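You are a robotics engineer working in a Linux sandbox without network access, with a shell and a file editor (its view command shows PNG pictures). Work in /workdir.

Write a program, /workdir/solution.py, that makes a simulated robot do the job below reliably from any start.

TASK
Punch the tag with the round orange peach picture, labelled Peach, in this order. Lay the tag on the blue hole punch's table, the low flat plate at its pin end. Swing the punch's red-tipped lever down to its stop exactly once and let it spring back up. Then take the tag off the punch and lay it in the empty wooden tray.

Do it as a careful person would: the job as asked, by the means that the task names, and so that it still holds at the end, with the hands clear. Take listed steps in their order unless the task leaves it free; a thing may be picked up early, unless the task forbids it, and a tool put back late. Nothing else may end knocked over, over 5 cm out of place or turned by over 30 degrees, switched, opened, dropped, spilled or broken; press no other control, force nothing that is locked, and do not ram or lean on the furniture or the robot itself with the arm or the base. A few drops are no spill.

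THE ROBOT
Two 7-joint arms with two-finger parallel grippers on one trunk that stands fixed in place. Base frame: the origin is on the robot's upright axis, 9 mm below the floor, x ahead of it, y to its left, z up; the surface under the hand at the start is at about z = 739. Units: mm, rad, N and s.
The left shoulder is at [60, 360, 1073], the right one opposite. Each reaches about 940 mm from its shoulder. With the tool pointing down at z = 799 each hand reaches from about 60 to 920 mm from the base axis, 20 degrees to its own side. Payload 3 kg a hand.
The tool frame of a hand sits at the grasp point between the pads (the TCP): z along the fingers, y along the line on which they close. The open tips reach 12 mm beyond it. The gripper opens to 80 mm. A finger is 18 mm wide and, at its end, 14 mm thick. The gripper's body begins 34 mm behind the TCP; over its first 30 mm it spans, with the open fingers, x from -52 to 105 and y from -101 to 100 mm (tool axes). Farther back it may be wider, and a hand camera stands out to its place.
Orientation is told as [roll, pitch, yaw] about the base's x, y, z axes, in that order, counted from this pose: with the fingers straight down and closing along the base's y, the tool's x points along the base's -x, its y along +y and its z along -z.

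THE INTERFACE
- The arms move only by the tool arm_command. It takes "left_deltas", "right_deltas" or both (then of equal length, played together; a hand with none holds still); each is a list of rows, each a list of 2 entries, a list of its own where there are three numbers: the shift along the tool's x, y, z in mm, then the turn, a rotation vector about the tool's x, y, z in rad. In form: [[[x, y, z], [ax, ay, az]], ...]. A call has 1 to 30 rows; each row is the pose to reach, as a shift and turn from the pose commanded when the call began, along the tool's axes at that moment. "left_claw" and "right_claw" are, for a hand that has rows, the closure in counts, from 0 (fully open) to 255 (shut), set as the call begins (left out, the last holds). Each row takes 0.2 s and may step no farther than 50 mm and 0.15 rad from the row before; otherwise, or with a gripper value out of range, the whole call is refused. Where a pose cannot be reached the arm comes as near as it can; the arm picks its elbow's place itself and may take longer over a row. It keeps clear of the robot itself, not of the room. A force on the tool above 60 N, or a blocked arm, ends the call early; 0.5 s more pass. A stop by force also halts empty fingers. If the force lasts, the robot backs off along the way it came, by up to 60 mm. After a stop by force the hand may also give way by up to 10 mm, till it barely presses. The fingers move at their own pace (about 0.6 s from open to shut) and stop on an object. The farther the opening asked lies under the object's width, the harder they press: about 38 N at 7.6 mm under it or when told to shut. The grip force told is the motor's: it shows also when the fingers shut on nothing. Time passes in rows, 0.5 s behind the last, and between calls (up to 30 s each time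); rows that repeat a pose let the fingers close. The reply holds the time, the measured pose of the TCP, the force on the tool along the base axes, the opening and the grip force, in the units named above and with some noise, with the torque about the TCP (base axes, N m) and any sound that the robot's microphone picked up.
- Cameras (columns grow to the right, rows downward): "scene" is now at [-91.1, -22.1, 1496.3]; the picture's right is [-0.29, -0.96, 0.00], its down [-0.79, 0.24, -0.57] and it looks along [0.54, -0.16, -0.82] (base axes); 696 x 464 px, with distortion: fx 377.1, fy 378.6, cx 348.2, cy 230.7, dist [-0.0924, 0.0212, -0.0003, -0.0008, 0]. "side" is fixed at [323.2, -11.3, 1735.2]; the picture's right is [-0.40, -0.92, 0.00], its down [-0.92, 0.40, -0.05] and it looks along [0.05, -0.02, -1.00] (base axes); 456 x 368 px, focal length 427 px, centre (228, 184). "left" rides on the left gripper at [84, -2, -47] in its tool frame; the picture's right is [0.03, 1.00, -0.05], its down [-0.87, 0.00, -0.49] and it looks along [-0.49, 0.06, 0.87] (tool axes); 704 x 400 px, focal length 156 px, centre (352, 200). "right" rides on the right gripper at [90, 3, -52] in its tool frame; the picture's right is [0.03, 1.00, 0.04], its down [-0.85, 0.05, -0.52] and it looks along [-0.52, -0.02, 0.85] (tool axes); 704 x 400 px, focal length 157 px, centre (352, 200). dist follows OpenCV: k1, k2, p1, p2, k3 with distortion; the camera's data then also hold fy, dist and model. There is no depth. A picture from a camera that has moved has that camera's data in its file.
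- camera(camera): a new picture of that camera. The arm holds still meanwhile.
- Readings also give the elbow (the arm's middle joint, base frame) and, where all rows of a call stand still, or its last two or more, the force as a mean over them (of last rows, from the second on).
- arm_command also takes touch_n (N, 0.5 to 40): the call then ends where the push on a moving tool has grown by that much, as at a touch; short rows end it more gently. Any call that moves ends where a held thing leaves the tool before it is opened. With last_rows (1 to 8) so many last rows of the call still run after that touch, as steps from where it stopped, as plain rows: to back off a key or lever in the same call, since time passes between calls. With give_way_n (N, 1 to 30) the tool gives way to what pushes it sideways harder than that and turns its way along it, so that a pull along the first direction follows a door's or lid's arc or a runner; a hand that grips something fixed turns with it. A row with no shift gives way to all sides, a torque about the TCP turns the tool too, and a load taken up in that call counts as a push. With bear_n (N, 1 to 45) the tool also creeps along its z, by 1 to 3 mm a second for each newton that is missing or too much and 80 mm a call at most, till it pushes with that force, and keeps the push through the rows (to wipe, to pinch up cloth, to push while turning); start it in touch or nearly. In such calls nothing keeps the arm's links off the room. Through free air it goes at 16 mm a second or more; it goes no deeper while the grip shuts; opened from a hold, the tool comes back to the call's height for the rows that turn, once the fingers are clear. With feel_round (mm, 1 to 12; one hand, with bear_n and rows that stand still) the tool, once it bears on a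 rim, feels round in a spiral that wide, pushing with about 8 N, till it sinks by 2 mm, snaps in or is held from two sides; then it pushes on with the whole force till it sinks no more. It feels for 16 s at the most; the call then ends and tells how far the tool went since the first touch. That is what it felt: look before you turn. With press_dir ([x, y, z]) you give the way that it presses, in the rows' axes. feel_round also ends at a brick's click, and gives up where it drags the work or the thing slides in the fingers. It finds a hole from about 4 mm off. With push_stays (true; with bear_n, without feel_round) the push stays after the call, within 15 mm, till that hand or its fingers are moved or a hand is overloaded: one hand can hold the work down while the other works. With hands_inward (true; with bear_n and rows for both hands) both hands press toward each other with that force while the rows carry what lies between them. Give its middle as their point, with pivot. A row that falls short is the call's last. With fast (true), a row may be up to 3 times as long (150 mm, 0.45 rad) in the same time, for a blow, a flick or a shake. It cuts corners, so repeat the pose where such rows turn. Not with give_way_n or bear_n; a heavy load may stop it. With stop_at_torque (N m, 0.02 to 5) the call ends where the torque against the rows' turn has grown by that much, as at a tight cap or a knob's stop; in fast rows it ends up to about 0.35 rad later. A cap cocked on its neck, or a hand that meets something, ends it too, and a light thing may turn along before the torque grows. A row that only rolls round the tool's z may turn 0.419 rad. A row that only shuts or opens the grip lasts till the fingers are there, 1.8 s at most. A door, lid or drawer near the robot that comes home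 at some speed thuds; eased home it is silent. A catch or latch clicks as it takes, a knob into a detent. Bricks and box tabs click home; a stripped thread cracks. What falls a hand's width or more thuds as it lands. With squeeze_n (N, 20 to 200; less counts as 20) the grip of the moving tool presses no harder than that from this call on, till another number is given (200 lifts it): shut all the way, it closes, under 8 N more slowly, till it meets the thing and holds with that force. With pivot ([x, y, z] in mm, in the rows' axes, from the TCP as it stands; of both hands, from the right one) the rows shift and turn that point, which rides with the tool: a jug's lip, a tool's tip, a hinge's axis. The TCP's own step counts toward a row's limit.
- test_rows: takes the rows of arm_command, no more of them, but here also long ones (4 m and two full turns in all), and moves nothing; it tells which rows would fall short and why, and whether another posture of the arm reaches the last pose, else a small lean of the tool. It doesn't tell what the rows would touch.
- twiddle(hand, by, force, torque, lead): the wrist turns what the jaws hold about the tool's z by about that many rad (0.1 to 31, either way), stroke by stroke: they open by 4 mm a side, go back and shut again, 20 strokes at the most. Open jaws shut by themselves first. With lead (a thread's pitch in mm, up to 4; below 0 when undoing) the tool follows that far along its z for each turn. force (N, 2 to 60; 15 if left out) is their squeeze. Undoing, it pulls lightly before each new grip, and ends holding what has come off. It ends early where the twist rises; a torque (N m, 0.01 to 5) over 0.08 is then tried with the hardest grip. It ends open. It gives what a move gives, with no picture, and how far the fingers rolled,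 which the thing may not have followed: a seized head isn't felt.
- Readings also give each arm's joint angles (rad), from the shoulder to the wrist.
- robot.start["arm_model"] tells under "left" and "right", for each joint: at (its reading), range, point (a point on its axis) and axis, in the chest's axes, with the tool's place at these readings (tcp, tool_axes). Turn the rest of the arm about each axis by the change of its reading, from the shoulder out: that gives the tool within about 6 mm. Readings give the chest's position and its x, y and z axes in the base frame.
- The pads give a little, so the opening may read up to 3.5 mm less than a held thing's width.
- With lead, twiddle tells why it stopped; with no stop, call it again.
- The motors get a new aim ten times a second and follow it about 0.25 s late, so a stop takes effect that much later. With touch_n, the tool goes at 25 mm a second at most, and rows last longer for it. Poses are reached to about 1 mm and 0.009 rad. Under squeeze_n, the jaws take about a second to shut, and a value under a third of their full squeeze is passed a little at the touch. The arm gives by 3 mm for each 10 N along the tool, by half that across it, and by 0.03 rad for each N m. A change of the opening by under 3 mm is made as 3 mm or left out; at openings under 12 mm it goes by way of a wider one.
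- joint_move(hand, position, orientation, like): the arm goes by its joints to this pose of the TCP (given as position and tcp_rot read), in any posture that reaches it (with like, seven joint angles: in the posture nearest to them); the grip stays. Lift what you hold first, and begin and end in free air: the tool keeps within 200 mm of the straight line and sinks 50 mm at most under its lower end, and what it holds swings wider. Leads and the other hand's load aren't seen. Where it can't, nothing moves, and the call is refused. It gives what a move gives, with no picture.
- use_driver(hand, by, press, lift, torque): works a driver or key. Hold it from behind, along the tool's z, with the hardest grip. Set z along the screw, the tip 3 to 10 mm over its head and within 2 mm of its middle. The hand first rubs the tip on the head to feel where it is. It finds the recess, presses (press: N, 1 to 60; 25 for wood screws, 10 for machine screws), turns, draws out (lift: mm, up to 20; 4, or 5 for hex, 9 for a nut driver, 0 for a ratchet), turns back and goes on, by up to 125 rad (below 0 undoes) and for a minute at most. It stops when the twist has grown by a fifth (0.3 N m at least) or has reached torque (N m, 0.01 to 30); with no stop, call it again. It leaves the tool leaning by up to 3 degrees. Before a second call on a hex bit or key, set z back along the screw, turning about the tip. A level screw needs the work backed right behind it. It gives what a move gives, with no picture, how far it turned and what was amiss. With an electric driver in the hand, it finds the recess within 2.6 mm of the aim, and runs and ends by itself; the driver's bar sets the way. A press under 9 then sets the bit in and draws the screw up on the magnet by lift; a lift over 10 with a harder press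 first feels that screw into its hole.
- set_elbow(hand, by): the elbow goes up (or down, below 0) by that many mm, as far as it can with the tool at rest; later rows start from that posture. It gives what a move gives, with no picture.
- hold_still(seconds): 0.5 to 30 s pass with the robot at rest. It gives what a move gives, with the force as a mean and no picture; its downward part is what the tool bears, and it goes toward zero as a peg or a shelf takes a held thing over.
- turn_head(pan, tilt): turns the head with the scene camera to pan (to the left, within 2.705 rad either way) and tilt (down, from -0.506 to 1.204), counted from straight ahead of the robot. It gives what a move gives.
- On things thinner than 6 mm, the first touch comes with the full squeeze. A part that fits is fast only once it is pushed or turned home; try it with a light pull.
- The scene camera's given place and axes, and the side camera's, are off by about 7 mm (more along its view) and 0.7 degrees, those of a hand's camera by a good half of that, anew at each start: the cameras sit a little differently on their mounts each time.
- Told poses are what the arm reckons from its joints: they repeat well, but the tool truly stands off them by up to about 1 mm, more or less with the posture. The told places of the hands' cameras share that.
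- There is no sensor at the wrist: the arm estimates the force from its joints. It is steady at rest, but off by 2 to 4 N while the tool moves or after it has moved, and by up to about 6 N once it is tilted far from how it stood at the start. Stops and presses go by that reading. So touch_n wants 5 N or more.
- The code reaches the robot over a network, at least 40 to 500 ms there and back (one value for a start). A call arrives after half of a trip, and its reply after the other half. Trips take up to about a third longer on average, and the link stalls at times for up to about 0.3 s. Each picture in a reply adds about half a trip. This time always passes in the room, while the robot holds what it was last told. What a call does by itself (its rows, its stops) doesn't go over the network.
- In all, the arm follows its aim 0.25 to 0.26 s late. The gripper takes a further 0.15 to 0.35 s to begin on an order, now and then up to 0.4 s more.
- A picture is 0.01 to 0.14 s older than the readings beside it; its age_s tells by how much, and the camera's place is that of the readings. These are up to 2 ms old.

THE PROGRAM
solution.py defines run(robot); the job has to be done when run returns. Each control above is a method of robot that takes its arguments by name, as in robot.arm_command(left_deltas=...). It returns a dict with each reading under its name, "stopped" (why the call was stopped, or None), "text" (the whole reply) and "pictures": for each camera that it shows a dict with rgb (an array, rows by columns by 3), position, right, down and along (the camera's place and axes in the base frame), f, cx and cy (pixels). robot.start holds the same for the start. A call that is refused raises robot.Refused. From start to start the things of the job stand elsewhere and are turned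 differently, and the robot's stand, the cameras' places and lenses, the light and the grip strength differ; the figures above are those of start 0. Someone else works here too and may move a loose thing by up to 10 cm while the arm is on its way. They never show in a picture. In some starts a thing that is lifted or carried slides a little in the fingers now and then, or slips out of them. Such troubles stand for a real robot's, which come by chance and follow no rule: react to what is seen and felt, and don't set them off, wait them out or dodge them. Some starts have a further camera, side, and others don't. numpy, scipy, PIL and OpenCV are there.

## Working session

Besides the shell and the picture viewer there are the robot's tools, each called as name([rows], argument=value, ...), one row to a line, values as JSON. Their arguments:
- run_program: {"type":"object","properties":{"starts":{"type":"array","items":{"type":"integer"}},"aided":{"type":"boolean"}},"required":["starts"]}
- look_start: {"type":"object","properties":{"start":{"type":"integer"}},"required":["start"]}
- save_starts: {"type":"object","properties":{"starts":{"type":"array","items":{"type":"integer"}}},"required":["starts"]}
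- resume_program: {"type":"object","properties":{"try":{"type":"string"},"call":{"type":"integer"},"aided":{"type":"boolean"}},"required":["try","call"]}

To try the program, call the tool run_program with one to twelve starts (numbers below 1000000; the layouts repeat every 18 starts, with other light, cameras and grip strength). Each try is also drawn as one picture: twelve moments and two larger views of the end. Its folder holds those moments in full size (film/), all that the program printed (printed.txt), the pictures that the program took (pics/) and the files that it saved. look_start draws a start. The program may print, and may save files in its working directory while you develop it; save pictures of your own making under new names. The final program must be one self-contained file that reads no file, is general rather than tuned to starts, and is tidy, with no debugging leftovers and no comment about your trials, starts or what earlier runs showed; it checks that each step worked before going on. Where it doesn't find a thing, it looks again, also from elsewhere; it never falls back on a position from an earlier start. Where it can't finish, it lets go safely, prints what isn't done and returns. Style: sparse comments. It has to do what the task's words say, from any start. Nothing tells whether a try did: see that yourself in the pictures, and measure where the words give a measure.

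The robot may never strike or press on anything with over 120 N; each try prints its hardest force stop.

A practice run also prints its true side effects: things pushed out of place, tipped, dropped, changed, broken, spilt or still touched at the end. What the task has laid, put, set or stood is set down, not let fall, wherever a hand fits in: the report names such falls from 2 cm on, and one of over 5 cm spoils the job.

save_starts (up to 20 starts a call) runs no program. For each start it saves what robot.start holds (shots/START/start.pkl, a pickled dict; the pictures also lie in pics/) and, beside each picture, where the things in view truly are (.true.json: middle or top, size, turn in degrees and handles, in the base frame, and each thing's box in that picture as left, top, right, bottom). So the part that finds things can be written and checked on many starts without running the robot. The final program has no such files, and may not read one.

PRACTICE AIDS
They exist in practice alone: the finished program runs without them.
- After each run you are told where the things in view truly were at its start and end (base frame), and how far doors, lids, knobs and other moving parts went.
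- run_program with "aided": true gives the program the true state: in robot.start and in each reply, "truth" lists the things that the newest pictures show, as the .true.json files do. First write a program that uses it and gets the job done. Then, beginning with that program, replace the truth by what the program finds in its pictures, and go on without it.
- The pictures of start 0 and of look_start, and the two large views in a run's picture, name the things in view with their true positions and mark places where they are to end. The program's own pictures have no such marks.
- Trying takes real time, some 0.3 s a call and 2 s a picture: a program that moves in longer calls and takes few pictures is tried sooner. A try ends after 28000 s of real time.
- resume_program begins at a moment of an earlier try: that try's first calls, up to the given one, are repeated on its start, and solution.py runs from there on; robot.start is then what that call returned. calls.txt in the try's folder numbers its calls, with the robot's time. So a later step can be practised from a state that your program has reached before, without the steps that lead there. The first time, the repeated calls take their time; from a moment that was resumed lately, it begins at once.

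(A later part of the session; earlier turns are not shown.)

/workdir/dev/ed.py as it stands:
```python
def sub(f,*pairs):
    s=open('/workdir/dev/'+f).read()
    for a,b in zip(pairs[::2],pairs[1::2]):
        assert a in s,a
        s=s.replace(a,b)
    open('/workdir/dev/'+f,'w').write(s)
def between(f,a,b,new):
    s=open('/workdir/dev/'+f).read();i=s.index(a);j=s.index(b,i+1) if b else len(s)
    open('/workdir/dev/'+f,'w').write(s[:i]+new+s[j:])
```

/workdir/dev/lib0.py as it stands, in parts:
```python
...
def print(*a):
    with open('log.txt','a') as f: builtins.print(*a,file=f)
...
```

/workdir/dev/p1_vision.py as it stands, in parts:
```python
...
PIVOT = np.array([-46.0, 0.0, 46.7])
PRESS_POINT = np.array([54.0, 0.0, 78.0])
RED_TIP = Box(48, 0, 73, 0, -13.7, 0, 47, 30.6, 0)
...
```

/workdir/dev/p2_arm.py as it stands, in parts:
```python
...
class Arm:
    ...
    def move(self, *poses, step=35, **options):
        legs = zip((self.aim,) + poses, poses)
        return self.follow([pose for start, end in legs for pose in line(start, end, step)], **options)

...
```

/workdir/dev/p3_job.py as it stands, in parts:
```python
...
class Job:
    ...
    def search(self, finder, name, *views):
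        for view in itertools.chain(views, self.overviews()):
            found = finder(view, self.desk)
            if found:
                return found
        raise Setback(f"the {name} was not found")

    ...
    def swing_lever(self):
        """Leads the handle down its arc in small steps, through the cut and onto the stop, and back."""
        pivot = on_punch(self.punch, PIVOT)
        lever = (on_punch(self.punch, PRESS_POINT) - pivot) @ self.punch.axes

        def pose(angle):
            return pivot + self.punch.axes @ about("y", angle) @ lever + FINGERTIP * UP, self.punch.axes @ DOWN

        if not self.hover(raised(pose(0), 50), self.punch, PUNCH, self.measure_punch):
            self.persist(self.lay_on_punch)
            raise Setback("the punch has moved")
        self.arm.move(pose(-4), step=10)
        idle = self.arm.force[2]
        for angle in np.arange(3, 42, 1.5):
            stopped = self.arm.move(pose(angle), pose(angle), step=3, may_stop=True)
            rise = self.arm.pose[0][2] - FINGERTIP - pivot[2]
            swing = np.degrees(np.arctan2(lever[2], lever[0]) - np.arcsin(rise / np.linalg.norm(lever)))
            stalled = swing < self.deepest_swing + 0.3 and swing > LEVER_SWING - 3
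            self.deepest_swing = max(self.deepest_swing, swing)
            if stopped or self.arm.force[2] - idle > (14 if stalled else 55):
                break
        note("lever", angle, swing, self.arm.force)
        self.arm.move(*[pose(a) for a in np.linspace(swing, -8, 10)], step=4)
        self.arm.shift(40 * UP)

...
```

```bash
cd /workdir; ls runs/039_start16016; cat runs/039_start16016/printed.txt; sed -n 55,115p runs/039_start16016/calls.txt | cut -c1-260; cat dev/harness.py; cat dev/build.sh; cat dev/cfg.py; cat dev/inj.py
```

```text
calls.txt
film
film.png
pics
printed.txt
solution.py
55 72.9 s arm_command
56 73.0 s camera
57 76.0 s arm_command
58 79.0 s arm_command
59 81.0 s arm_command
60 82.9 s arm_command
61 84.5 s arm_command
62 85.3 s arm_command
63 85.4 s test_rows
64 90.1 s arm_command
65 90.9 s arm_command
66 91.0 s camera
67 91.1 s test_rows
68 94.9 s arm_command
69 95.7 s arm_command
70 95.7 s camera
71 96.2 s test_rows
72 100.0 s arm_command
73 100.8 s arm_command
74 100.8 s camera
75 102.5 s arm_command
76 104.3 s arm_command
77 105.2 s arm_command
78 106.2 s arm_command
79 107.2 s arm_command
80 108.2 s arm_command
81 109.2 s arm_command
82 110.2 s arm_command
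83 111.1 s arm_command
84 112.1 s arm_command
85 113.1 s arm_command
86 114.0 s arm_command
87 115.0 s arm_command
88 116.0 s arm_command
89 117.0 s arm_command
90 121.4 s arm_command
91 122.3 s arm_command
92 122.4 s test_rows
93 125.4 s arm_command
94 126.2 s arm_command
95 126.2 s camera
96 126.4 s test_rows
97 130.2 s arm_command
98 130.9 s arm_command
99 131.0 s camera
100 131.1 s test_rows
101 134.9 s arm_command
102 135.7 s arm_command
103 135.8 s camera
104 136.3 s test_rows
105 140.9 s arm_command
106 141.7 s arm_command
107 141.8 s camera
108 141.9 s test_rows
109 145.6 s arm_command
110 146.4 s arm_command
111 146.5 s camera
112 147.0 s test_rows
113 148.7 s arm_command
114 149.5 s arm_command
115 149.6 s camera


# ---- dev harness ----
import builtins, traceback, pickle, sys
np.set_printoptions(suppress=True, linewidth=250, precision=2)
_S = {'T': {}, 'n': 0, 'notes': []}
def _log(*a):
    with open('log.txt', 'a') as f: builtins.print(*a, file=f)
def _things(r):
    t = r.get('truth')
    if t is None: return {}
    return {x['name']: x for x in (t if isinstance(t, list) else t['things'])}
def _boxes():
    t = _S['T']; out = {}
    if 'peach tag' in t and 'own_corners' in t['peach tag']:
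        c = np.array(t['peach tag']['own_corners']); d = (c[2]+c[3]-c[0]-c[1])/2
        out['tag'] = np.r_[c.mean(0), bearing(d), np.linalg.norm(d)]
    if 'tag punch' in t and "tag punch's table" in t:
        p = t["tag punch's table"]; k = t['tag punch']['size'][1]/161; h = p['yaw']+90
        out['punch'] = np.r_[t['tag punch']['centre'][:2], t['tag punch']['foot_top_z'][0], h, 160.5*k]
    if 'wooden tag tray' in t:
        r = t['wooden tag tray']; out['tray'] = np.r_[r['centre'][:2], r['foot_top_z'][0], r['yaw'], r['size'][0]]
    return out
def note(*a):
    out = []
    for x in a:
        if isinstance(x, Job):
            B = _boxes()
            for k, b in B.items():
                m = getattr(x, k)
                if m is not None and (k == 'tag') == (a[0] in ('located', 'under')):
                    e = m.numbers[[0, 1, 2, 3, 6]] - b; e[3] = wrap(e[3], 360 if k == 'punch' else 180); out.append(f'{k} err {e.round(1)}')
            if 'punch' in B: out.append('desk err %.1f' % (x.desk - B['punch'][2]))
            _S['notes'].append((a[0], _S['n'], {k: (v.numbers if isinstance(v, Box) else v) for k, v in vars(x).items() if k not in ('robot', 'arm', 'spare_arm', 'desk_front')} | {'pose': x.arm.pose, 'true': _S['T'].get('peach tag')}))
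            pickle.dump(_S['notes'], open('notes.pkl', 'wb'))
        elif isinstance(x, (float, np.floating)): out.append('%.2f' % x)
        elif isinstance(x, tuple): out.append(np.array(x))
        else: out.append(x)
    _log('#', _S['n'], *out)
class _Proxy:
    def __init__(s, robot):
        s._r = robot; s.start = robot.start; s.Refused = robot.Refused; _S['T'].update(_things(robot.start))
    def __getattr__(s, name):
        def call(**kw):
            r = getattr(s._r, name)(**kw); _S['n'] += 1
            t = _things(r); moved = []
            for k in ('lemon tag', 'apple tag', 'tag punch', 'cream ribbon reel', 'wooden tag tray'):
                if k in t and k in _S['T']:
                    a, b = (np.array(x.get('own_corners', [x['centre']])) for x in (_S['T'][k], t[k]))
                    if np.abs(a - b).max() > (1.1 if ' tag' in k and 'tray' not in k else 0.5): moved.append(k[:9] + str((b - a)[[0, -1] if len(a) > 1 else 0, :2].astype(int).tolist()))
            if moved: _log('v', _S['n'], sys._getframe(4).f_code.co_name, sys._getframe(3).f_code.co_name, *moved)
            _S['T'].update(t)
            f = sys._getframe(1); who = []
            while f and len(who) < 6:
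                if isinstance(f.f_locals.get('self'), Job): who.append(f.f_code.co_name)
                f = f.f_back
            who = '<'.join(who[:2])
            if name == 'test_rows':
                if 'fall short' in r['text']: _log('s', _S['n'], 'short', r['text'][29:300].replace('\n', ' '))
            elif name == 'camera': _log('c', _S['n'], who, kw['camera'])
            elif 'right_position' in r:
                p = np.array(r['right_position']); R = Rotation.from_euler('xyz', r['right_tcp_rot']).as_matrix() @ DOWN
                x = ''
                if 'own_corners' in t.get('peach tag', {}):
                    g = t['peach tag']; c = np.array(g['own_corners']); q = (c-p) @ R; z = _boxes().get('punch', [0]*3)[2]
                    x = 'depth %.1f x %.0f,%.0f y %.0f,%.0f z %.0f,%.0f,%.0f' % (12-q[:2, 2].mean(), q[:2, 0].mean(), q[2:, 0].mean(), q[:2, 1].mean(), q[2:, 1].mean(), c[:2, 2].mean()-z, g['centre'][2]-z, c[2:, 2].mean()-z)
                if t.get('tag punch lever', {}).get('now', 0) > 0.4: x += ' lever %.0f' % t['tag punch lever']['now']
                if 'punch pin' in t: x += ' pin %.1f' % t['punch pin']['now']
                _log('#' if r['stopped'] and 'touch' not in who and 'feel' not in who else 'm', _S['n'], who, p.round(0), 'q', np.round(r['right_joint angles'], 1) if 'travel' in who or 'withdraw' in who else '', 'w', r['right_grip_width'], 'F', np.round(r['right_wrist_force']), x, r['stopped'] or '', *[l for l in r['text'].split('\n') if 'sound' in l or 'heard' in l])
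            return r
        return call
_run = run
def run(robot):
    try: _run(_Proxy(robot))
    except Exception: _log('#', traceback.format_exc()); builtins.print('CRASH')
#!/bin/sh
cd /workdir/dev && cat p0_head.py p1_vision.py p2_arm.py p3_job.py $1 harness.py > ../solution.py && python3 -c "import ast;ast.parse(open('../solution.py').read())"

DROPS={};SHIFTS={};RIMS=[]
def _hide(f): return lambda view, *a: None if view.dist is not None else f(view, *a)
find_punch, find_tray, find_tag = map(_hide, (find_punch, find_tray, find_tag))

import sys
def _who():
    f = sys._getframe(1); who = []
    while f:
        if isinstance(f.f_locals.get('self'), Job): who.append(f.f_code.co_name)
        f = f.f_back
    return '<'.join(who[:2])
_follow = Arm.follow
def _inj(self, poses, *a, **k):
    w = _who()
    if DROPS.get(w) and len(poses) > 3 and self.holds() and (DROPS[w][0] or DROPS[w].pop(0)):
        n = max(int(len(poses) * DROPS[w].pop(0)), 1)
        _follow(self, poses[:n], *a, **k); _follow(self, [self.aim] * 5, 25); _follow(self, [self.aim] * 5, 0)
        if not self.holds(): raise Setback('injected drop')
        poses = poses[n:] or poses[-1:]
    return _follow(self, poses, *a, **k)
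Arm.follow = _inj
def _wrapjob(name):
    orig = getattr(Job, name)
    def f(self, *a, **k):
        if SHIFTS.get(name):
            x = SHIFTS[name].pop(0)
            if x == 'giveup': raise GiveUp('injected')
            if x:
                what, d = x; b = getattr(self, what)
                setattr(self, what, Box(b.numbers + np.r_[d[0], d[1], 0, d[2], 0, 0, 0, 0, 0])); note('SHIFT', name, what)
        return orig(self, *a, **k)
    f.__code__ = f.__code__.replace(co_name='w')
    setattr(Job, name, f)
for _n in SHIFTS: _wrapjob(_n)
if RIMS:
    _sd = Job.set_down
    def _set_down(self, lane, poses, away):
        if RIMS:
            a, b = RIMS.pop(0); d = a * lane.ahead + b * np.cross(UP, lane.ahead) + 10 * UP
            poses = [(p + d, r) for p, r in poses]; away = [(p + d, r) for p, r in away]; self.arm.move(poses[0])
        _sd(self, lane, poses, away)
    Job.set_down = _set_down
```

View /workdir/runs/039_start16016/film.png

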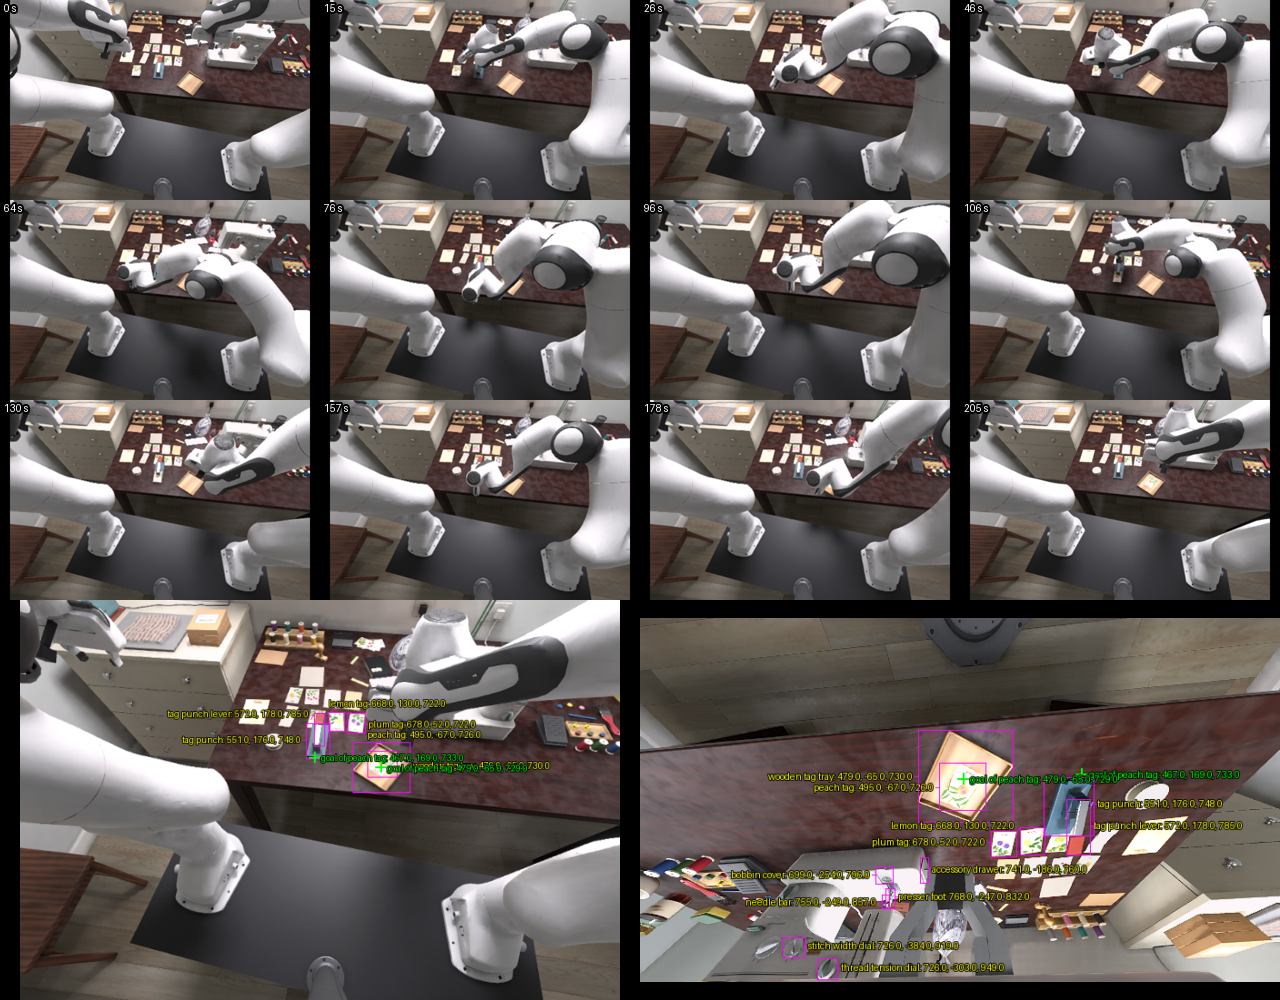

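```bash
cd /workdir; cp solution.py dev/final_v1.py; dev/build.sh; cat dev/lg.sh
```

```text
#!/bin/bash
# lg.sh [pattern]  : logs of the latest run
cd /workdir; n=$(ls runs | tail -1 | cut -c1-3)
for d in runs/${2:-$n}_*; do echo "== $d"; grep -E "${1:-^#}" $d/log.txt | grep -v "travel<look\|^c "; done
```

run_program(starts=[16016], aided=true)

```text
start 16016: the program ran to its end; ended at 208 s after 154 calls; force stops 0; side effects: none; picture: runs/040_start16016/film.png
truly, at the start (base frame, mm): peach tag middle [505.0, 335.0, 742.0], its own corners [[451.0, 356.0, 742.0], [460.0, 298.0, 742.0], [559.0, 314.0, 742.0], [549.0, 372.0, 742.0]], 100% lying open; tag punch's table top [485.0, 171.0, 733.0], turned -85.0 degrees; tag punch lever middle [572.0, 179.0, 785.0], turned to -0.0 degrees (shut 0.0, open 21.0); wooden tag tray middle [479.0, -65.0, 730.0], turned -27.0 degrees; thread tension dial middle [726.0, -303.0, 949.0], turned to 90.0 degrees (shut 0.0, open 180.0); cream ribbon reel middle [505.0, 335.0, 732.0], turned 95.0 degrees; bobbin cover middle [699.0, -254.0, 796.0], slid to 0.0 (shut 0.0, open 34.0); brown thread bobbin middle [717.0, -252.0, 788.0], turned -85.0 degrees; presser foot middle [768.0, -247.0, 832.0], slid to 5.9 (shut 0.0, open 9.0); accessory drawer middle [741.0, -186.0, 760.0], slid to 0.0 (shut 0.0, open 53.0); feed dog middle [754.0, -249.0, 795.0], slid to -0.0 (shut -1.0, open 3.0); stitch width dial middle [726.0, -384.0, 919.0], turned to 96.0 degrees (shut 0.0, open 120.0); plum tag middle [678.0, 52.0, 722.0], its own corners [[627.0, 80.0, 722.0], [629.0, 21.0, 722.0], [729.0, 25.0, 722.0], [727.0, 84.0, 722.0]], 100% lying open; presser foot lever middle [860.0, -228.0, 884.0],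 turned to 70.0 degrees (shut 0.0, open 70.0); tag punch middle [550.0, 177.0, 748.0], turned -85.0 degrees; muslin strip middle [652.0, 318.0, 722.0], its own corners [[594.0, 344.0, 722.0], [595.0, 297.0, 722.0], [709.0, 293.0, 722.0], [709.0, 340.0, 722.0]], 100% lying open
truly, at the end (base frame, mm): peach tag middle [494.0, -68.0, 726.0], its own corners [[465.0, -18.0, 729.0], [436.0, -70.0, 729.0], [523.0, -119.0, 726.0], [552.0, -67.0, 726.0]], 100% lying open; tag punch's table top [486.0, 171.0, 733.0], turned -85.0 degrees; tag punch lever middle [572.0, 179.0, 785.0], turned to -0.0 degrees (shut 0.0, open 21.0); wooden tag tray middle [479.0, -65.0, 730.0], turned -27.0 degrees; bobbin cover middle [699.0, -254.0, 796.0], slid to 0.0 (shut 0.0, open 34.0); tag punch middle [551.0, 177.0, 748.0], turned -85.0 degrees; thread tension dial middle [726.0, -303.0, 949.0], turned to 90.0 degrees (shut 0.0, open 180.0); plum tag middle [678.0, 52.0, 722.0], its own corners [[627.0, 80.0, 722.0], [629.0, 21.0, 722.0], [729.0, 25.0, 722.0], [727.0, 84.0, 722.0]], 100% lying open; needle bar middle [755.0, -249.0, 857.0], slid to 0.0 (shut -1.0, open 21.0); accessory drawer middle [741.0, -186.0, 760.0], slid to 0.0 (shut 0.0, open 53.0); lemon tag middle [669.0, 131.0, 722.0], its own corners [[613.0, 146.0, 722.0], [628.0, 89.0, 722.0], [725.0, 115.0, 722.0], [709.0, 172.0, 722.0]], 100% lying open; presser foot middle [768.0, -247.0, 832.0], slid to 5.9 (shut 0.0, open 9.0); stitch width dial middle [726.0, -384.0, 919.0], turned to 96.0 degrees (shut 0.0, open 120.0)
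truly, parts that move: tag punch lever turns from 0 (shut) to 21 (open) degrees: -0 at the start, -0 to 21 on the way, -0 at the end; thread tension dial turns from 0 (shut) to 180 (open) degrees: 90 at the start, 90 to 90 on the way, 90 at the end; bobbin cover slides from 0 (shut) to 34 (open) mm: 0 at the start, 0 to 0 on the way, 0 at the end; presser foot slides from 0 (shut) to 9 (open) mm: 5.9 at the start, 5.9 to 5.9 on the way, 5.9 at the end; accessory drawer slides from 0 (shut) to 53 (open) mm: 0 at the start, 0 to 0 on the way, 0 at the end; feed dog slides from -1 (shut) to 3 (open) mm: -0 at the start, -0 to -0 on the way, -0 at the end; stitch width dial turns from 0 (shut) to 120 (open) degrees: 96 at the start, 96 to 96 on the way, 96 at the end; presser foot lever turns from 0 (shut) to 70 (open) degrees: 70 at the start, 70 to 70 on the way, 70 at the end
```

```bash
cd /workdir; dev/lg.sh '^#|swing_lever|travel<hover' | cut -c1-220; echo; for d in runs/0[2-3]*; do [ -f $d/log.txt ] && grep -H "^# .* lever" $d/log.txt; done | cut -c1-100 | tail -60
```

```text
== runs/040_start16016
# 23 calib 5 [ 0.01  0.01 -0.01  1.16 -5.42 -2.14] 1.00
# 31 punch [0.71 1.   0.94 0.97]
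# 31 survey punch err [ 0.2 -1.4 -0.8  0.8  1. ] tray err [ 4.7 -4.6 -0.8  0.7 -0.9] desk err -0.8
# 39 measure 1.00 [0.83 0.81 0.83 0.82] [-0.04  0.47 -0.09 -0.94  0.86 -1.67]
# 39 located tag err [-0.1  0.1 -0.4  0.1  0.3] desk err -0.8 [-0.42  0.46] [-35.26 166.28   3.45]
# 43 confirm [1. 1. 1. 1.] [ 0.42 -0.06  0.   -0.25]
# 46 touch True 0.38
# 47 confirm [1.   0.56 0.94 0.56] [ 0.23 -0.27  0.   -0.54]
# 47 under tag err [ 0.1 -0.2 -0.4 -0.5  0.3] desk err -0.4
m 54 travel<hover [400. 160. 822.] q [ 1.   0.6  0.1  2.  -1.6  0.7  0.7] w 1.5 F [ 2. -1.  1.] depth 5.9 x -0,-0 y 0,-23 z 96,69,43 
m 55 travel<hover [400. 160. 822.] q [ 1.   0.6  0.1  2.  -1.6  0.7  0.7] w 1.5 F [ 2. -1.  1.] depth 5.9 x 0,-0 y 0,-23 z 96,69,43 
# 56 confirm [0.98 0.74 0.98 0.83] [-2.67 -1.3   0.   -0.38]
# 70 measure 0.70 [0.65 0.53 0.67 0.57] [ 3.15 -0.23  1.15 -4.92 -0.42 -0.06]
# 70 located tag err [ 0.3 -0.7 -0.7  0.2  0.1] desk err -0.4 [1.92 0.25] [-0.91  0.25  0.13]
m 72 travel<hover [603. 180. 860.] q [ 0.7  1.   0.2  1.1 -0.2  1.1  0.8] w 0.0 F [-1.  1.  0.] depth -111.6 x 166,66 y 1,1 z 15,12,12 
m 73 travel<hover [603. 181. 861.] q [ 0.7  1.   0.2  1.2 -0.2  1.1  0.8] w 0.0 F [-1.  1.  0.] depth -111.9 x 166,66 y 1,1 z 15,12,12 
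# 74 confirm [0.5  0.65 1.   1.  ] [-1.23  0.68  0.   -0.4 ]
m 75 swing_lever<punch_once [601. 181. 817.] q  w 0.0 F [0. 1. 1.] depth -67.9 x 164,64 y 0,-0 z 15,12,12 
m 76 swing_lever<punch_once [605. 182. 805.] q  w 0.0 F [-1.  0.  2.] depth -56.3 x 169,70 y 0,-0 z 15,12,12 lever 4 
m 77 swing_lever<punch_once [606. 182. 802.] q  w 0.0 F [0. 1. 2.] depth -53.5 x 170,70 y 0,-1 z 15,12,12 lever 5 
m 78 swing_lever<punch_once [606. 182. 800.] q  w 0.0 F [-1.  0.  3.] depth -50.9 x 170,70 y 0,-0 z 15,12,12 lever 6 
m 79 swing_lever<punch_once [607. 182. 798.] q  w 0.0 F [-1.  0.  2.] depth -48.9 x 171,71 y 0,-0 z 15,12,12 lever 7 
m 80 swing_lever<punch_once [607. 182. 795.] q  w 0.0 F [0. 1. 3.] depth -46.3 x 171,71 y -0,-1 z 15,12,12 lever 9 
v 81 punch_once swing_lever lemon tag[[1, -4], [-1, 3]] tag punch[1, 0]
m 81 swing_lever<punch_once [608. 182. 793.] q  w 0.0 F [0. 0. 5.] depth -44.3 x 172,72 y -0,-2 z 15,12,12 lever 10 
m 82 swing_lever<punch_once [608. 182. 792.] q  w 0.0 F [-2. -1.  6.] depth -42.8 x 172,72 y 0,-1 z 15,12,12 lever 10 
m 83 swing_lever<punch_once [608. 182. 791.] q  w 0.0 F [-3. -1.  8.] depth -41.4 x 172,72 y -0,-2 z 15,12,12 lever 11 
m 84 swing_lever<punch_once [609. 182. 789.] q  w 0.0 F [-4. -2. 11.] depth -39.8 x 172,72 y 0,-1 z 15,12,12 lever 12 
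m 85 swing_lever<punch_once [609. 183. 788.] q  w 0.0 F [-5. -2. 12.] depth -38.3 x 172,73 y 0,-1 z 15,12,12 lever 12 
m 86 swing_lever<punch_once [609. 183. 786.] q  w 0.0 F [-4. -1. 13.] depth -36.1 x 173,73 y -0,-1 z 15,12,12 lever 13 
m 87 swing_lever<punch_once [609. 183. 785.] q  w 0.0 F [-4. -2. 16.] depth -35.3 x 173,73 y -1,-2 z 15,12,12 lever 14 
m 88 swing_lever<punch_once [609. 183. 783.] q  w 0.0 F [-4. -2. 18.] depth -33.9 x 173,73 y -1,-1 z 15,12,12 lever 15 
v 89 punch_once swing_lever apple tag[[-1, -2], [-1, -1]]
m 89 swing_lever<punch_once [609. 182. 773.] q  w 0.0 F [-0.  1.  6.] depth -24.2 x 173,73 y -0,-1 z 15,12,12 lever 21  heard: thud
m 90 swing_lever<punch_once [609. 182. 773.] q  w 0.0 F [-2. -1. 10.] depth -24.1 x 173,73 y -0,-1 z 15,12,12 lever 21 
m 91 swing_lever<punch_once [609. 182. 773.] q  w 0.0 F [-0.  1. 13.] depth -23.8 x 173,73 y -0,-2 z 15,12,12 lever 21 
m 92 swing_lever<punch_once [609. 182. 773.] q  w 0.0 F [-2. -2. 18.] depth -23.8 x 173,73 y -0,-2 z 15,12,12 lever 21 
# 92 lever 27.00 20.93 [-2.5 -1.5 17.9]
m 93 swing_lever<punch_once [598. 181. 823.] q  w 0.0 F [0. 2. 0.] depth -74.6 x 162,62 y 0,-1 z 14,12,12 
m 94 swing_lever<punch_once [598. 180. 863.] q  w 0.0 F [-0.  0. -0.] depth -115.0 x 162,62 y 1,-0 z 14,12,12 
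# 98 sprang [1.  1.  0.9 1. ]
# 106 tray punch err [-0.8 -1.4 -0.4  0.8  1. ] tray err [ 4.7 -4.6 -0.8  0.7 -0.9] desk err -0.4 [1.  1.  1.  0.5] [480.05 -63.72 721.24 153.37   0.     0.   162.77 135.66  17.18]
# 114 measure 0.73 [0.65 0.52 0.68 0.55] [ 2.91  0.3  -0.03 -4.44  0.6  -1.86]
# 114 located tag err [ 0.2 -0.5 -0.3  0.4  0.2] desk err -0.4 [1.75 1.26] [-0.76  0.89  0.29]
# 118 confirm [1.   0.44 0.94 0.06] [ 0.18 -1.75  0.   -0.42]
# 121 touch True -0.11
# 122 confirm [0.88 0.38 0.88 0.06] [-0.32 -1.54  0.    2.33]
# 122 under tag err [-0.2 -2.  -0.3  2.7  0.2] desk err -0.5
# 127 approach -26.63 180 45
m 129 travel<hover [462. -54. 819.] q [ 0.3  0.4  0.5  2.3 -1.6  0.9  1. ] w 1.5 F [2. 1. 1.] depth 15.5 x -4,1 y -0,-2 z 100,65,30 
m 130 travel<hover [461. -54. 819.] q [ 0.3  0.4  0.5  2.3 -1.6  0.9  1. ] w 1.5 F [2. 1. 1.] depth 15.4 x -3,1 y -1,-2 z 100,65,30 
# 131 confirm [0.5 1.  0.9 1. ] [ 1.71 -1.14  0.   -0.12]
# 143 tray punch err [-0.8 -1.4 -0.5  0.8  1. ] tray err [ 1.   1.3 -0.8  0.4  2.8] desk err -0.5 [1.  1.  1.  0.9] [479.76 -63.91 721.51 153.4    0.     0.   162.4  135.53  17.18]
# 151 measure 0.52 [0.75 0.65 0.81 0.78] [-1.61 -1.18  2.02 -1.19 -2.99  7.35]
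# 151 located tag err [ 1.7  1.4 -3.8  1.4  0.2] desk err -0.5 [ 4.46 -8.62] [ 22.96 263.69  33.79]

runs/020_start108/log.txt:# 91 lever 27.00 20.70 [-1.8 -1.7 19.2]
runs/020_start112/log.txt:# 91 lever 27.00 21.28 [-0.3 -2.1 18.3]
runs/020_start115/log.txt:# 91 lever 27.00 21.59 [-3.2 -3.3 18. ]
runs/020_start116/log.txt:# 90 lever 25.50 20.71 [-2.9 -3.1 18. ]
runs/020_start118/log.txt:# 91 lever 27.00 21.15 [-3.1 -5.1 17. ]
runs/021_start117/log.txt:# 90 lever 25.50 21.05 [-2.1 -5.  15.2]
runs/021_start118/log.txt:# 91 lever 27.00 21.42 [-5.  -8.6 18.2]
runs/023_start14/log.txt:# 208 lever 27.00 21.13 [-1.6 -3.5 16.9]
runs/024_start109/log.txt:# 91 lever 25.50 20.86 [-5.7 -5.6 15.6]
runs/024_start111/log.txt:# 95 lever 25.50 21.01 [-2.8 -4.4 16.1]
runs/024_start113/log.txt:# 91 lever 25.50 20.90 [-5.  -3.9 18.3]
runs/024_start114/log.txt:# 92 lever 27.00 21.26 [-0.3 -1.8 16.5]
runs/025_start109/log.txt:# 91 lever 25.50 20.82 [-4.6 -5.4 18.5]
runs/026_start119/log.txt:# 91 lever 25.50 21.46 [-3.  -4.1 14. ]
runs/026_start120/log.txt:# 91 lever 25.50 20.81 [-2.7 -3.3 18.1]
runs/026_start121/log.txt:# 92 lever 25.50 20.99 [-1.3 -3.6 13.7]
runs/026_start123/log.txt:# 92 lever 27.00 20.97 [-2.7 -1.  21.8]
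runs/026_start124/log.txt:# 91 lever 25.50 20.72 [-4.3 -3.5 13.2]
runs/026_start125/log.txt:# 92 lever 25.50 20.93 [ 0.5 -2.  16. ]
runs/027_start120/log.txt:# 90 lever 24.00 20.70 [-4.1 -4.1 16. ]
runs/028_start16/log.txt:# 320 lever 27.00 20.47 [-2.8 -4.9 19.5]
runs/029_start31/log.txt:# 92 lever 25.50 20.62 [-1.8 -6.3 19.2]
runs/031_start21/log.txt:# 96 lever 25.50 20.79 [-2.7 -0.7 16.6]
runs/035_start22/log.txt:# 163 lever 25.50 21.17 [-2.3 -3.2 14.3]
runs/036_start26/log.txt:# 112 lever 27.00 21.48 [-0.6 -2.2 18.5]
```

```bash
cd /workdir; python3 - <<'E'
import glob,re
for f in sorted(glob.glob('runs/*/log.txt')):
    L=[l for l in open(f) if 'swing_lever<' in l and ' F [' in l]
    if not L: continue
    z=[float(re.search(r'\[([^\]]*)\]',l).group(1).split()[2]) for l in L]
    F=[float(re.search(r'F \[([^\]]*)\]',l).group(1).split()[2]) for l in L]
    d=[z[i]-z[i+1] for i in range(1,len(z)-1)]
    i=d.index(max(d))+1
    print(f[5:-8],'peak',F[i],'drop',max(d),'after',F[i+1],'step',i, 'thud' if any('thud' in l for l in L) else '', 'rest',z[i+1]-min(z))
E
```

```text
016_start3 peak 17.0 drop 11.0 after 4.0 step 12 thud rest 1.0
017_start1 peak 16.0 drop 9.0 after 3.0 step 11 thud rest 3.0
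018_start11 peak 15.0 drop 9.0 after 2.0 step 11 thud rest 3.0
018_start13 peak 15.0 drop 12.0 after 6.0 step 12 thud rest 0.0
018_start16 peak 23.0 drop 8.0 after 10.0 step 14 thud rest 1.0
018_start5 peak 18.0 drop 9.0 after 2.0 step 11 thud rest 1.0
019_start110 peak 17.0 drop 12.0 after 2.0 step 12 thud rest 1.0
020_start108 peak 18.0 drop 10.0 after 3.0 step 12 thud rest 1.0
020_start112 peak 17.0 drop 11.0 after 2.0 step 12 thud rest 2.0
020_start115 peak 18.0 drop 10.0 after 5.0 step 13 thud rest 0.0
020_start116 peak 18.0 drop 12.0 after 4.0 step 12 thud rest 0.0
020_start118 peak 16.0 drop 10.0 after 4.0 step 13 thud rest 0.0
021_start117 peak 16.0 drop 12.0 after 2.0 step 12 thud rest 1.0
021_start118 peak 15.0 drop 10.0 after 3.0 step 12 thud rest 2.0
023_start14 peak 18.0 drop 10.0 after 5.0 step 13 thud rest 0.0
024_start109 peak 18.0 drop 10.0 after 3.0 step 12 thud rest 1.0
024_start111 peak 18.0 drop 12.0 after 3.0 step 12 thud rest 0.0
024_start113 peak 19.0 drop 10.0 after 5.0 step 12 thud rest 1.0
024_start114 peak 16.0 drop 10.0 after 5.0 step 13 thud rest 1.0
025_start109 peak 19.0 drop 10.0 after 3.0 step 12 thud rest 0.0
026_start119 peak 16.0 drop 9.0 after 2.0 step 12 thud rest 1.0
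026_start120 peak 18.0 drop 11.0 after 5.0 step 12 thud rest 1.0
026_start121 peak 17.0 drop 11.0 after 5.0 step 13 thud rest 0.0
026_start123 peak 18.0 drop 12.0 after 4.0 step 12 thud rest 0.0
026_start124 peak 15.0 drop 11.0 after 1.0 step 12 thud rest 1.0
026_start125 peak 17.0 drop 12.0 after 2.0 step 12 thud rest 1.0
027_start120 peak 20.0 drop 11.0 after 6.0 step 12 thud rest 1.0
028_start16 peak 18.0 drop 10.0 after 5.0 step 12 thud rest 1.0
029_start31 peak 17.0 drop 13.0 after 5.0 step 12 thud rest 0.0
031_start21 peak 17.0 drop 12.0 after 4.0 step 12 thud rest 1.0
035_start22 peak 14.0 drop 11.0 after 2.0 step 12 thud rest 2.0
036_start26 peak 18.0 drop 11.0 after 4.0 step 13 thud rest 0.0
040_start16016 peak 18.0 drop 10.0 after 6.0 step 13 thud rest 0.0
```

```bash
cd /workdir/dev; python3 - <<'E'
from ed import *
sub('p1_vision.py','PRESS_POINT = np.array([54.0, 0.0, 78.0])','PRESS_POINT = np.array([60.0, 0.0, 79.4])')
sub('p3_job.py','''        idle = self.arm.force[2]
        for angle in np.arange(3, 42, 1.5):
            stopped = self.arm.move(pose(angle), pose(angle), step=3, may_stop=True)
''','''        idle, stops = self.arm.force[2], 0
        for angle in np.r_[3:15:2, 15:42]:
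            stops += self.arm.move(pose(angle), pose(angle), step=3, may_stop=True)
''','''            if stopped or self.arm.force[2] - idle''','''            if stops > 2 or self.arm.force[2] - idle''')
E
./build.sh
```

```text
(no output)
```

run_program(starts=[16016,7007], aided=true)

```text
start 16016: the program ran to its end; ended at 209 s after 155 calls; force stops 1, the hardest at 60 N; side effects: none; picture: runs/041_start16016/film.png
truly, at the start (base frame, mm): peach tag middle [505.0, 335.0, 742.0], its own corners [[451.0, 356.0, 742.0], [460.0, 298.0, 742.0], [559.0, 314.0, 742.0], [549.0, 372.0, 742.0]], 100% lying open; tag punch's table top [485.0, 171.0, 733.0], turned -85.0 degrees; tag punch lever middle [572.0, 179.0, 785.0], turned to -0.0 degrees (shut 0.0, open 21.0); wooden tag tray middle [479.0, -65.0, 730.0], turned -27.0 degrees; thread tension dial middle [726.0, -303.0, 949.0], turned to 90.0 degrees (shut 0.0, open 180.0); cream ribbon reel middle [505.0, 335.0, 732.0], turned 95.0 degrees; bobbin cover middle [699.0, -254.0, 796.0], slid to 0.0 (shut 0.0, open 34.0); brown thread bobbin middle [717.0, -252.0, 788.0], turned -85.0 degrees; presser foot middle [768.0, -247.0, 832.0], slid to 5.9 (shut 0.0, open 9.0); accessory drawer middle [741.0, -186.0, 760.0], slid to 0.0 (shut 0.0, open 53.0); feed dog middle [754.0, -249.0, 795.0], slid to -0.0 (shut -1.0, open 3.0); stitch width dial middle [726.0, -384.0, 919.0], turned to 96.0 degrees (shut 0.0, open 120.0); plum tag middle [678.0, 52.0, 722.0], its own corners [[627.0, 80.0, 722.0], [629.0, 21.0, 722.0], [729.0, 25.0, 722.0], [727.0, 84.0, 722.0]], 100% lying open; presser foot lever middle [860.0, -228.0, 884.0], turned to 70.0 degrees (shut 0.0, open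 70.0); tag punch middle [550.0, 177.0, 748.0], turned -85.0 degrees; muslin strip middle [652.0, 318.0, 722.0], its own corners [[594.0, 344.0, 722.0], [595.0, 297.0, 722.0], [709.0, 293.0, 722.0], [709.0, 340.0, 722.0]], 100% lying open
truly, at the end (base frame, mm): peach tag middle [491.0, -68.0, 726.0], its own corners [[460.0, -18.0, 728.0], [433.0, -70.0, 728.0], [521.0, -117.0, 726.0], [549.0, -65.0, 726.0]], 100% lying open; tag punch's table top [485.0, 170.0, 733.0], turned -86.0 degrees; tag punch lever middle [572.0, 176.0, 785.0], turned to -0.0 degrees (shut 0.0, open 21.0); wooden tag tray middle [479.0, -65.0, 730.0], turned -27.0 degrees; tag punch middle [550.0, 175.0, 748.0], turned -86.0 degrees; bobbin cover middle [699.0, -254.0, 796.0], slid to 0.0 (shut 0.0, open 34.0); thread tension dial middle [726.0, -303.0, 949.0], turned to 90.0 degrees (shut 0.0, open 180.0); plum tag middle [678.0, 52.0, 722.0], its own corners [[627.0, 80.0, 722.0], [629.0, 21.0, 722.0], [729.0, 25.0, 722.0], [727.0, 84.0, 722.0]], 100% lying open; needle bar middle [755.0, -249.0, 857.0], slid to 0.0 (shut -1.0, open 21.0); accessory drawer middle [741.0, -186.0, 760.0], slid to 0.0 (shut 0.0, open 53.0); lemon tag middle [668.0, 129.0, 722.0], its own corners [[611.0, 143.0, 722.0], [628.0, 87.0, 722.0], [724.0, 115.0, 722.0], [707.0, 172.0, 722.0]], 100% lying open; presser foot middle [768.0, -247.0, 832.0], slid to 5.9 (shut 0.0, open 9.0); stitch width dial middle [726.0, -384.0, 919.0], turned to 96.0 degrees (shut 0.0, open 120.0); apple tag middle [663.0, 204.0, 722.0], its own corners [[612.0, 231.0, 722.0], [614.0, 172.0, 722.0], [714.0, 177.0, 722.0], [712.0, 236.0, 722.0]], 100% lying open
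truly, parts that move: tag punch lever turns from 0 (shut) to 21 (open) degrees: -0 at the start, -0 to 21 on the way, -0 at the end; thread tension dial turns from 0 (shut) to 180 (open) degrees: 90 at the start, 90 to 90 on the way, 90 at the end; bobbin cover slides from 0 (shut) to 34 (open) mm: 0 at the start, 0 to 0 on the way, 0 at the end; presser foot slides from 0 (shut) to 9 (open) mm: 5.9 at the start, 5.9 to 5.9 on the way, 5.9 at the end; accessory drawer slides from 0 (shut) to 53 (open) mm: 0 at the start, 0 to 0 on the way, 0 at the end; feed dog slides from -1 (shut) to 3 (open) mm: -0 at the start, -0 to -0 on the way, -0 at the end; stitch width dial turns from 0 (shut) to 120 (open) degrees: 96 at the start, 96 to 96 on the way, 96 at the end; presser foot lever turns from 0 (shut) to 70 (open) degrees: 70 at the start, 70 to 70 on the way, 70 at the end

start 7007: the program ran to its end; ended at 259 s after 154 calls; force stops 0; side effects: none; picture: runs/041_start7007/film.png
truly, at the start (base frame, mm): peach tag middle [542.0, 167.0, 724.0], its own corners [[494.0, 198.0, 724.0], [492.0, 140.0, 724.0], [590.0, 136.0, 724.0], [592.0, 194.0, 724.0]], 100% lying open; tag punch's table top [491.0, 13.0, 716.0], turned -97.0 degrees; tag punch lever middle [575.0, 3.0, 766.0], turned to -0.0 degrees (shut 0.0, open 21.0); wooden tag tray middle [441.0, -322.0, 713.0], turned 103.0 degrees; thread tension dial middle [628.0, -490.0, 927.0], turned to 90.0 degrees (shut 0.0, open 180.0); needle bar middle [666.0, -444.0, 837.0], slid to 0.0 (shut -1.0, open 21.0); cream ribbon reel middle [542.0, 167.0, 714.0], turned -97.0 degrees; presser foot middle [679.0, -445.0, 812.0], slid to 5.8 (shut 0.0, open 8.0); bobbin cover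 middle [611.0, -437.0, 777.0], slid to 0.0 (shut 0.0, open 34.0); presser foot lever middle [771.0, -445.0, 864.0], turned to 70.0 degrees (shut 0.0, open 70.0); brown thread bobbin middle [629.0, -440.0, 769.0], turned -97.0 degrees; accessory drawer middle [665.0, -381.0, 742.0], slid to 0.0 (shut 0.0, open 52.0); plum tag middle [652.0, -139.0, 705.0], its own corners [[608.0, -103.0, 705.0], [599.0, -160.0, 705.0], [695.0, -176.0, 705.0], [705.0, -119.0, 705.0]], 100% lying open; feed dog middle [665.0, -444.0, 776.0], slid to -0.0 (shut -1.0, open 3.0); muslin strip middle [680.0, 121.0, 705.0], its own corners [[629.0, 158.0, 705.0], [621.0, 112.0, 705.0], [730.0, 86.0, 705.0], [739.0, 131.0, 705.0]], 100% lying open; journal page middle [713.0, 260.0, 704.0], its own corners [[647.0, 313.0, 704.0], [640.0, 215.0, 704.0], [779.0, 207.0, 704.0], [785.0, 305.0, 704.0]], 100% lying open
truly, at the end (base frame, mm): peach tag middle [445.0, -331.0, 709.0], its own corners [[464.0, -278.0, 711.0], [407.0, -289.0, 711.0], [427.0, -385.0, 708.0], [483.0, -374.0, 708.0]], 100% lying open; tag punch's table top [491.0, 13.0, 716.0], turned -97.0 degrees; tag punch lever middle [576.0, 3.0, 766.0], turned to -0.0 degrees (shut 0.0, open 21.0); wooden tag tray middle [441.0, -322.0, 713.0], turned 103.0 degrees; tag punch middle [554.0, 5.0, 730.0], turned -97.0 degrees; lemon tag middle [657.0, -62.0, 705.0], its own corners [[608.0, -32.0, 705.0], [607.0, -90.0, 705.0], [706.0, -91.0, 705.0], [706.0, -33.0, 705.0]], 100% lying open; plum tag middle [652.0, -139.0, 705.0], its own corners [[608.0, -103.0, 705.0], [599.0, -160.0, 705.0], [695.0, -176.0, 705.0], [705.0, -119.0, 705.0]], 100% lying open; apple tag middle [669.0, 15.0, 705.0], its own corners [[625.0, 51.0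, 705.0], [617.0, -7.0, 705.0], [714.0, -21.0, 705.0], [722.0, 36.0, 705.0]], 100% lying open; cream ribbon reel middle [544.0, 167.0, 714.0], turned -98.0 degrees; muslin strip middle [680.0, 121.0, 705.0], its own corners [[629.0, 158.0, 705.0], [621.0, 112.0, 705.0], [730.0, 86.0, 705.0], [739.0, 131.0, 705.0]], 100% lying open; brown backing card middle [776.0, -133.0, 705.0], its own corners [[728.0, -92.0, 705.0], [717.0, -156.0, 705.0], [823.0, -174.0, 705.0], [834.0, -109.0, 705.0]], 100% lying open; bobbin cover middle [611.0, -437.0, 777.0], slid to 0.0 (shut 0.0, open 34.0); accessory drawer middle [665.0, -381.0, 742.0], slid to 0.0 (shut 0.0, open 52.0); beige backing card middle [785.0, -49.0, 705.0], its own corners [[734.0, -12.0, 705.0], [729.0, -78.0, 705.0], [836.0, -86.0, 705.0], [841.0, -21.0, 705.0]], 100% lying open
truly, parts that move: tag punch lever turns from 0 (shut) to 21 (open) degrees: -0 at the start, -0 to 21 on the way, -0 at the end; thread tension dial turns from 0 (shut) to 180 (open) degrees: 90 at the start, 90 to 90 on the way, 90 at the end; needle bar slides from -1 (shut) to 21 (open) mm: 0 at the start, 0 to 0 on the way, 0 at the end; presser foot slides from 0 (shut) to 8 (open) mm: 5.8 at the start, 5.8 to 5.8 on the way, 5.8 at the end; bobbin cover slides from 0 (shut) to 34 (open) mm: 0 at the start, 0 to 0 on the way, 0 at the end; presser foot lever turns from 0 (shut) to 70 (open) degrees: 70 at the start, 70 to 70 on the way, 70 at the end; accessory drawer slides from 0 (shut) to 52 (open) mm: 0 at the start, 0 to 0 on the way, 0 at the end; feed dog slides from -1 (shut) to 3 (open) mm: -0 at the start, -0 to -0 on the way, -0 at the end
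```

```bash
cd /workdir; dev/lg.sh 'lever|sprang|SETB|Error' | sed -e 's/depth.* z / z /' | cut -c1-170
```

```text
== runs/041_start16016
m 75 swing_lever<punch_once [606. 181. 820.] q  w 0.0 F [0. 0. 0.]  z 14,12,12 
m 76 swing_lever<punch_once [610. 182. 807.] q  w 0.0 F [-1. -0.  1.]  z 14,12,12 lever 3 
v 77 punch_once swing_lever tag punch[0, -1]
m 77 swing_lever<punch_once [611. 182. 803.] q  w 0.0 F [-1.  2.  2.]  z 14,12,12 lever 5 
v 78 punch_once swing_lever tag punch[0, 1]
m 78 swing_lever<punch_once [612. 182. 800.] q  w 0.0 F [-0.  1.  3.]  z 14,12,12 lever 6 
m 79 swing_lever<punch_once [613. 182. 796.] q  w 0.0 F [-0.  1.  3.]  z 14,12,12 lever 8 
m 80 swing_lever<punch_once [613. 182. 794.] q  w 0.0 F [-1.  0.  5.]  z 14,12,12 lever 10 
m 81 swing_lever<punch_once [613. 182. 791.] q  w 0.0 F [-1. -0.  8.]  z 14,12,12 lever 11 
v 82 punch_once swing_lever lemon tag[[1, -1], [0, 2]] tag punch[1, 0]
m 82 swing_lever<punch_once [614. 183. 789.] q  w 0.0 F [-2. -2. 10.]  z 14,12,12 lever 12 
m 83 swing_lever<punch_once [614. 182. 788.] q  w 0.0 F [-3. -1. 10.]  z 14,12,12 lever 12 
m 84 swing_lever<punch_once [614. 182. 787.] q  w 0.0 F [-3. -2. 13.]  z 14,12,12 lever 13 
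m 85 swing_lever<punch_once [614. 183. 786.] q  w 0.0 F [-6. -3. 13.]  z 14,12,12 lever 14 
m 86 swing_lever<punch_once [614. 183. 785.] q  w 0.0 F [-4. -2. 15.]  z 14,12,12 lever 14 
m 87 swing_lever<punch_once [614. 183. 784.] q  w 0.0 F [-4. -2. 16.]  z 14,12,12 lever 14 
m 88 swing_lever<punch_once [614. 183. 783.] q  w 0.0 F [-4. -2. 16.]  z 14,12,12 lever 15 
v 89 punch_once swing_lever lemon tag[[-1, -2], [-1, 1]] apple tag[[-2, -3], [-2, -2]] tag punch[0, -1]
m 89 swing_lever<punch_once [614. 182. 773.] q  w 0.0 F [-1.  1.  5.]  z 14,12,12 lever 21  heard: thud
v 90 punch_once swing_lever tag punch[-1, 0]
# 90 swing_lever<punch_once [614. 182. 774.] q  w 1.5 F [ 1. -0.  3.]  z 14,12,12 lever 21 stopped in row 2 (right hand): the force on the tool passed its limit at 60 N (
v 91 punch_once swing_lever lemon tag[[-1, -4], [-2, 0]] apple tag[[2, -3], [2, -5]] tag punch[1, -1]
m 91 swing_lever<punch_once [614. 182. 773.] q  w 0.0 F [ 0.  1. 11.]  z 14,12,12 lever 21 
m 92 swing_lever<punch_once [614. 182. 772.] q  w 0.0 F [-2.  1. 14.]  z 14,12,12 lever 21 
m 93 swing_lever<punch_once [614. 183. 772.] q  w 0.0 F [-1.  0. 17.]  z 14,12,12 lever 21 
# 93 lever 26 21.09 [-0.6  0.4 17.1]
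v 94 punch_once swing_lever tag punch[-1, 0]
m 94 swing_lever<punch_once [604. 181. 827.] q  w 0.0 F [1. 1. 1.]  z 14,12,12 
m 95 swing_lever<punch_once [603. 181. 866.] q  w 0.0 F [0. 1. 0.]  z 14,12,12 
# 99 sprang [1.  1.  0.8 1. ]
== runs/041_start7007
m 75 swing_lever<punch_once [609.  -2. 800.] q  w 0.0 F [-1.  0.  1.]  z 14,12,12 
m 76 swing_lever<punch_once [614.  -2. 788.] q  w 0.0 F [-0.  0.  1.]  z 15,12,12 lever 3 
m 77 swing_lever<punch_once [615.  -2. 784.] q  w 0.0 F [-1. -1.  2.]  z 15,12,12 lever 5 
m 78 swing_lever<punch_once [615.  -2. 780.] q  w 0.0 F [ 1. -0.  2.]  z 15,12,12 lever 7 
m 79 swing_lever<punch_once [615.  -2. 777.] q  w 0.0 F [ 1. -0.  3.]  z 15,12,12 lever 9 
m 80 swing_lever<punch_once [616.  -2. 774.] q  w 0.0 F [-1.  0.  6.]  z 15,12,12 lever 10 
m 81 swing_lever<punch_once [616.  -2. 772.] q  w 0.0 F [-3. -0.  8.]  z 15,12,12 lever 11 
m 82 swing_lever<punch_once [616.  -2. 770.] q  w 0.0 F [-4. -1. 11.]  z 15,12,12 lever 12 
m 83 swing_lever<punch_once [616.  -2. 768.] q  w 0.0 F [-5. -1. 13.]  z 15,12,12 lever 13 
m 84 swing_lever<punch_once [616.  -2. 767.] q  w 0.0 F [-6. -2. 14.]  z 15,12,12 lever 14 
m 85 swing_lever<punch_once [616.  -2. 766.] q  w 0.0 F [-5. -3. 16.]  z 15,12,12 lever 14 
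m 86 swing_lever<punch_once [617.  -2. 765.] q  w 0.0 F [-6. -3. 17.]  z 15,12,12 lever 14 
m 87 swing_lever<punch_once [616.  -3. 756.] q  w 0.0 F [-1. -0.  2.]  z 15,12,12 lever 20  heard: thud
m 88 swing_lever<punch_once [616.  -2. 754.] q  w 0.0 F [-1. -0.  4.]  z 15,12,12 lever 21 
m 89 swing_lever<punch_once [616.  -2. 754.] q  w 0.0 F [-2. -1.  6.]  z 15,12,12 lever 21 
m 90 swing_lever<punch_once [616.  -2. 754.] q  w 0.0 F [-3. -2. 10.]  z 15,12,12 lever 21 
m 91 swing_lever<punch_once [616.  -2. 754.] q  w 0.0 F [-5. -4. 14.]  z 15,12,12 lever 21 
m 92 swing_lever<punch_once [616.  -2. 754.] q  w 0.0 F [-7. -5. 18.]  z 15,12,12 lever 21 
# 92 lever 25 20.92 [-6.6 -4.6 18.3]
m 93 swing_lever<punch_once [607.  -1. 806.] q  w 0.0 F [ 0. -0.  1.]  z 14,12,12 
m 94 swing_lever<punch_once [607.  -1. 847.] q  w 0.0 F [-0.  0. -0.]  z 14,12,12 
# 98 sprang [1. 1. 1. 1.]
```

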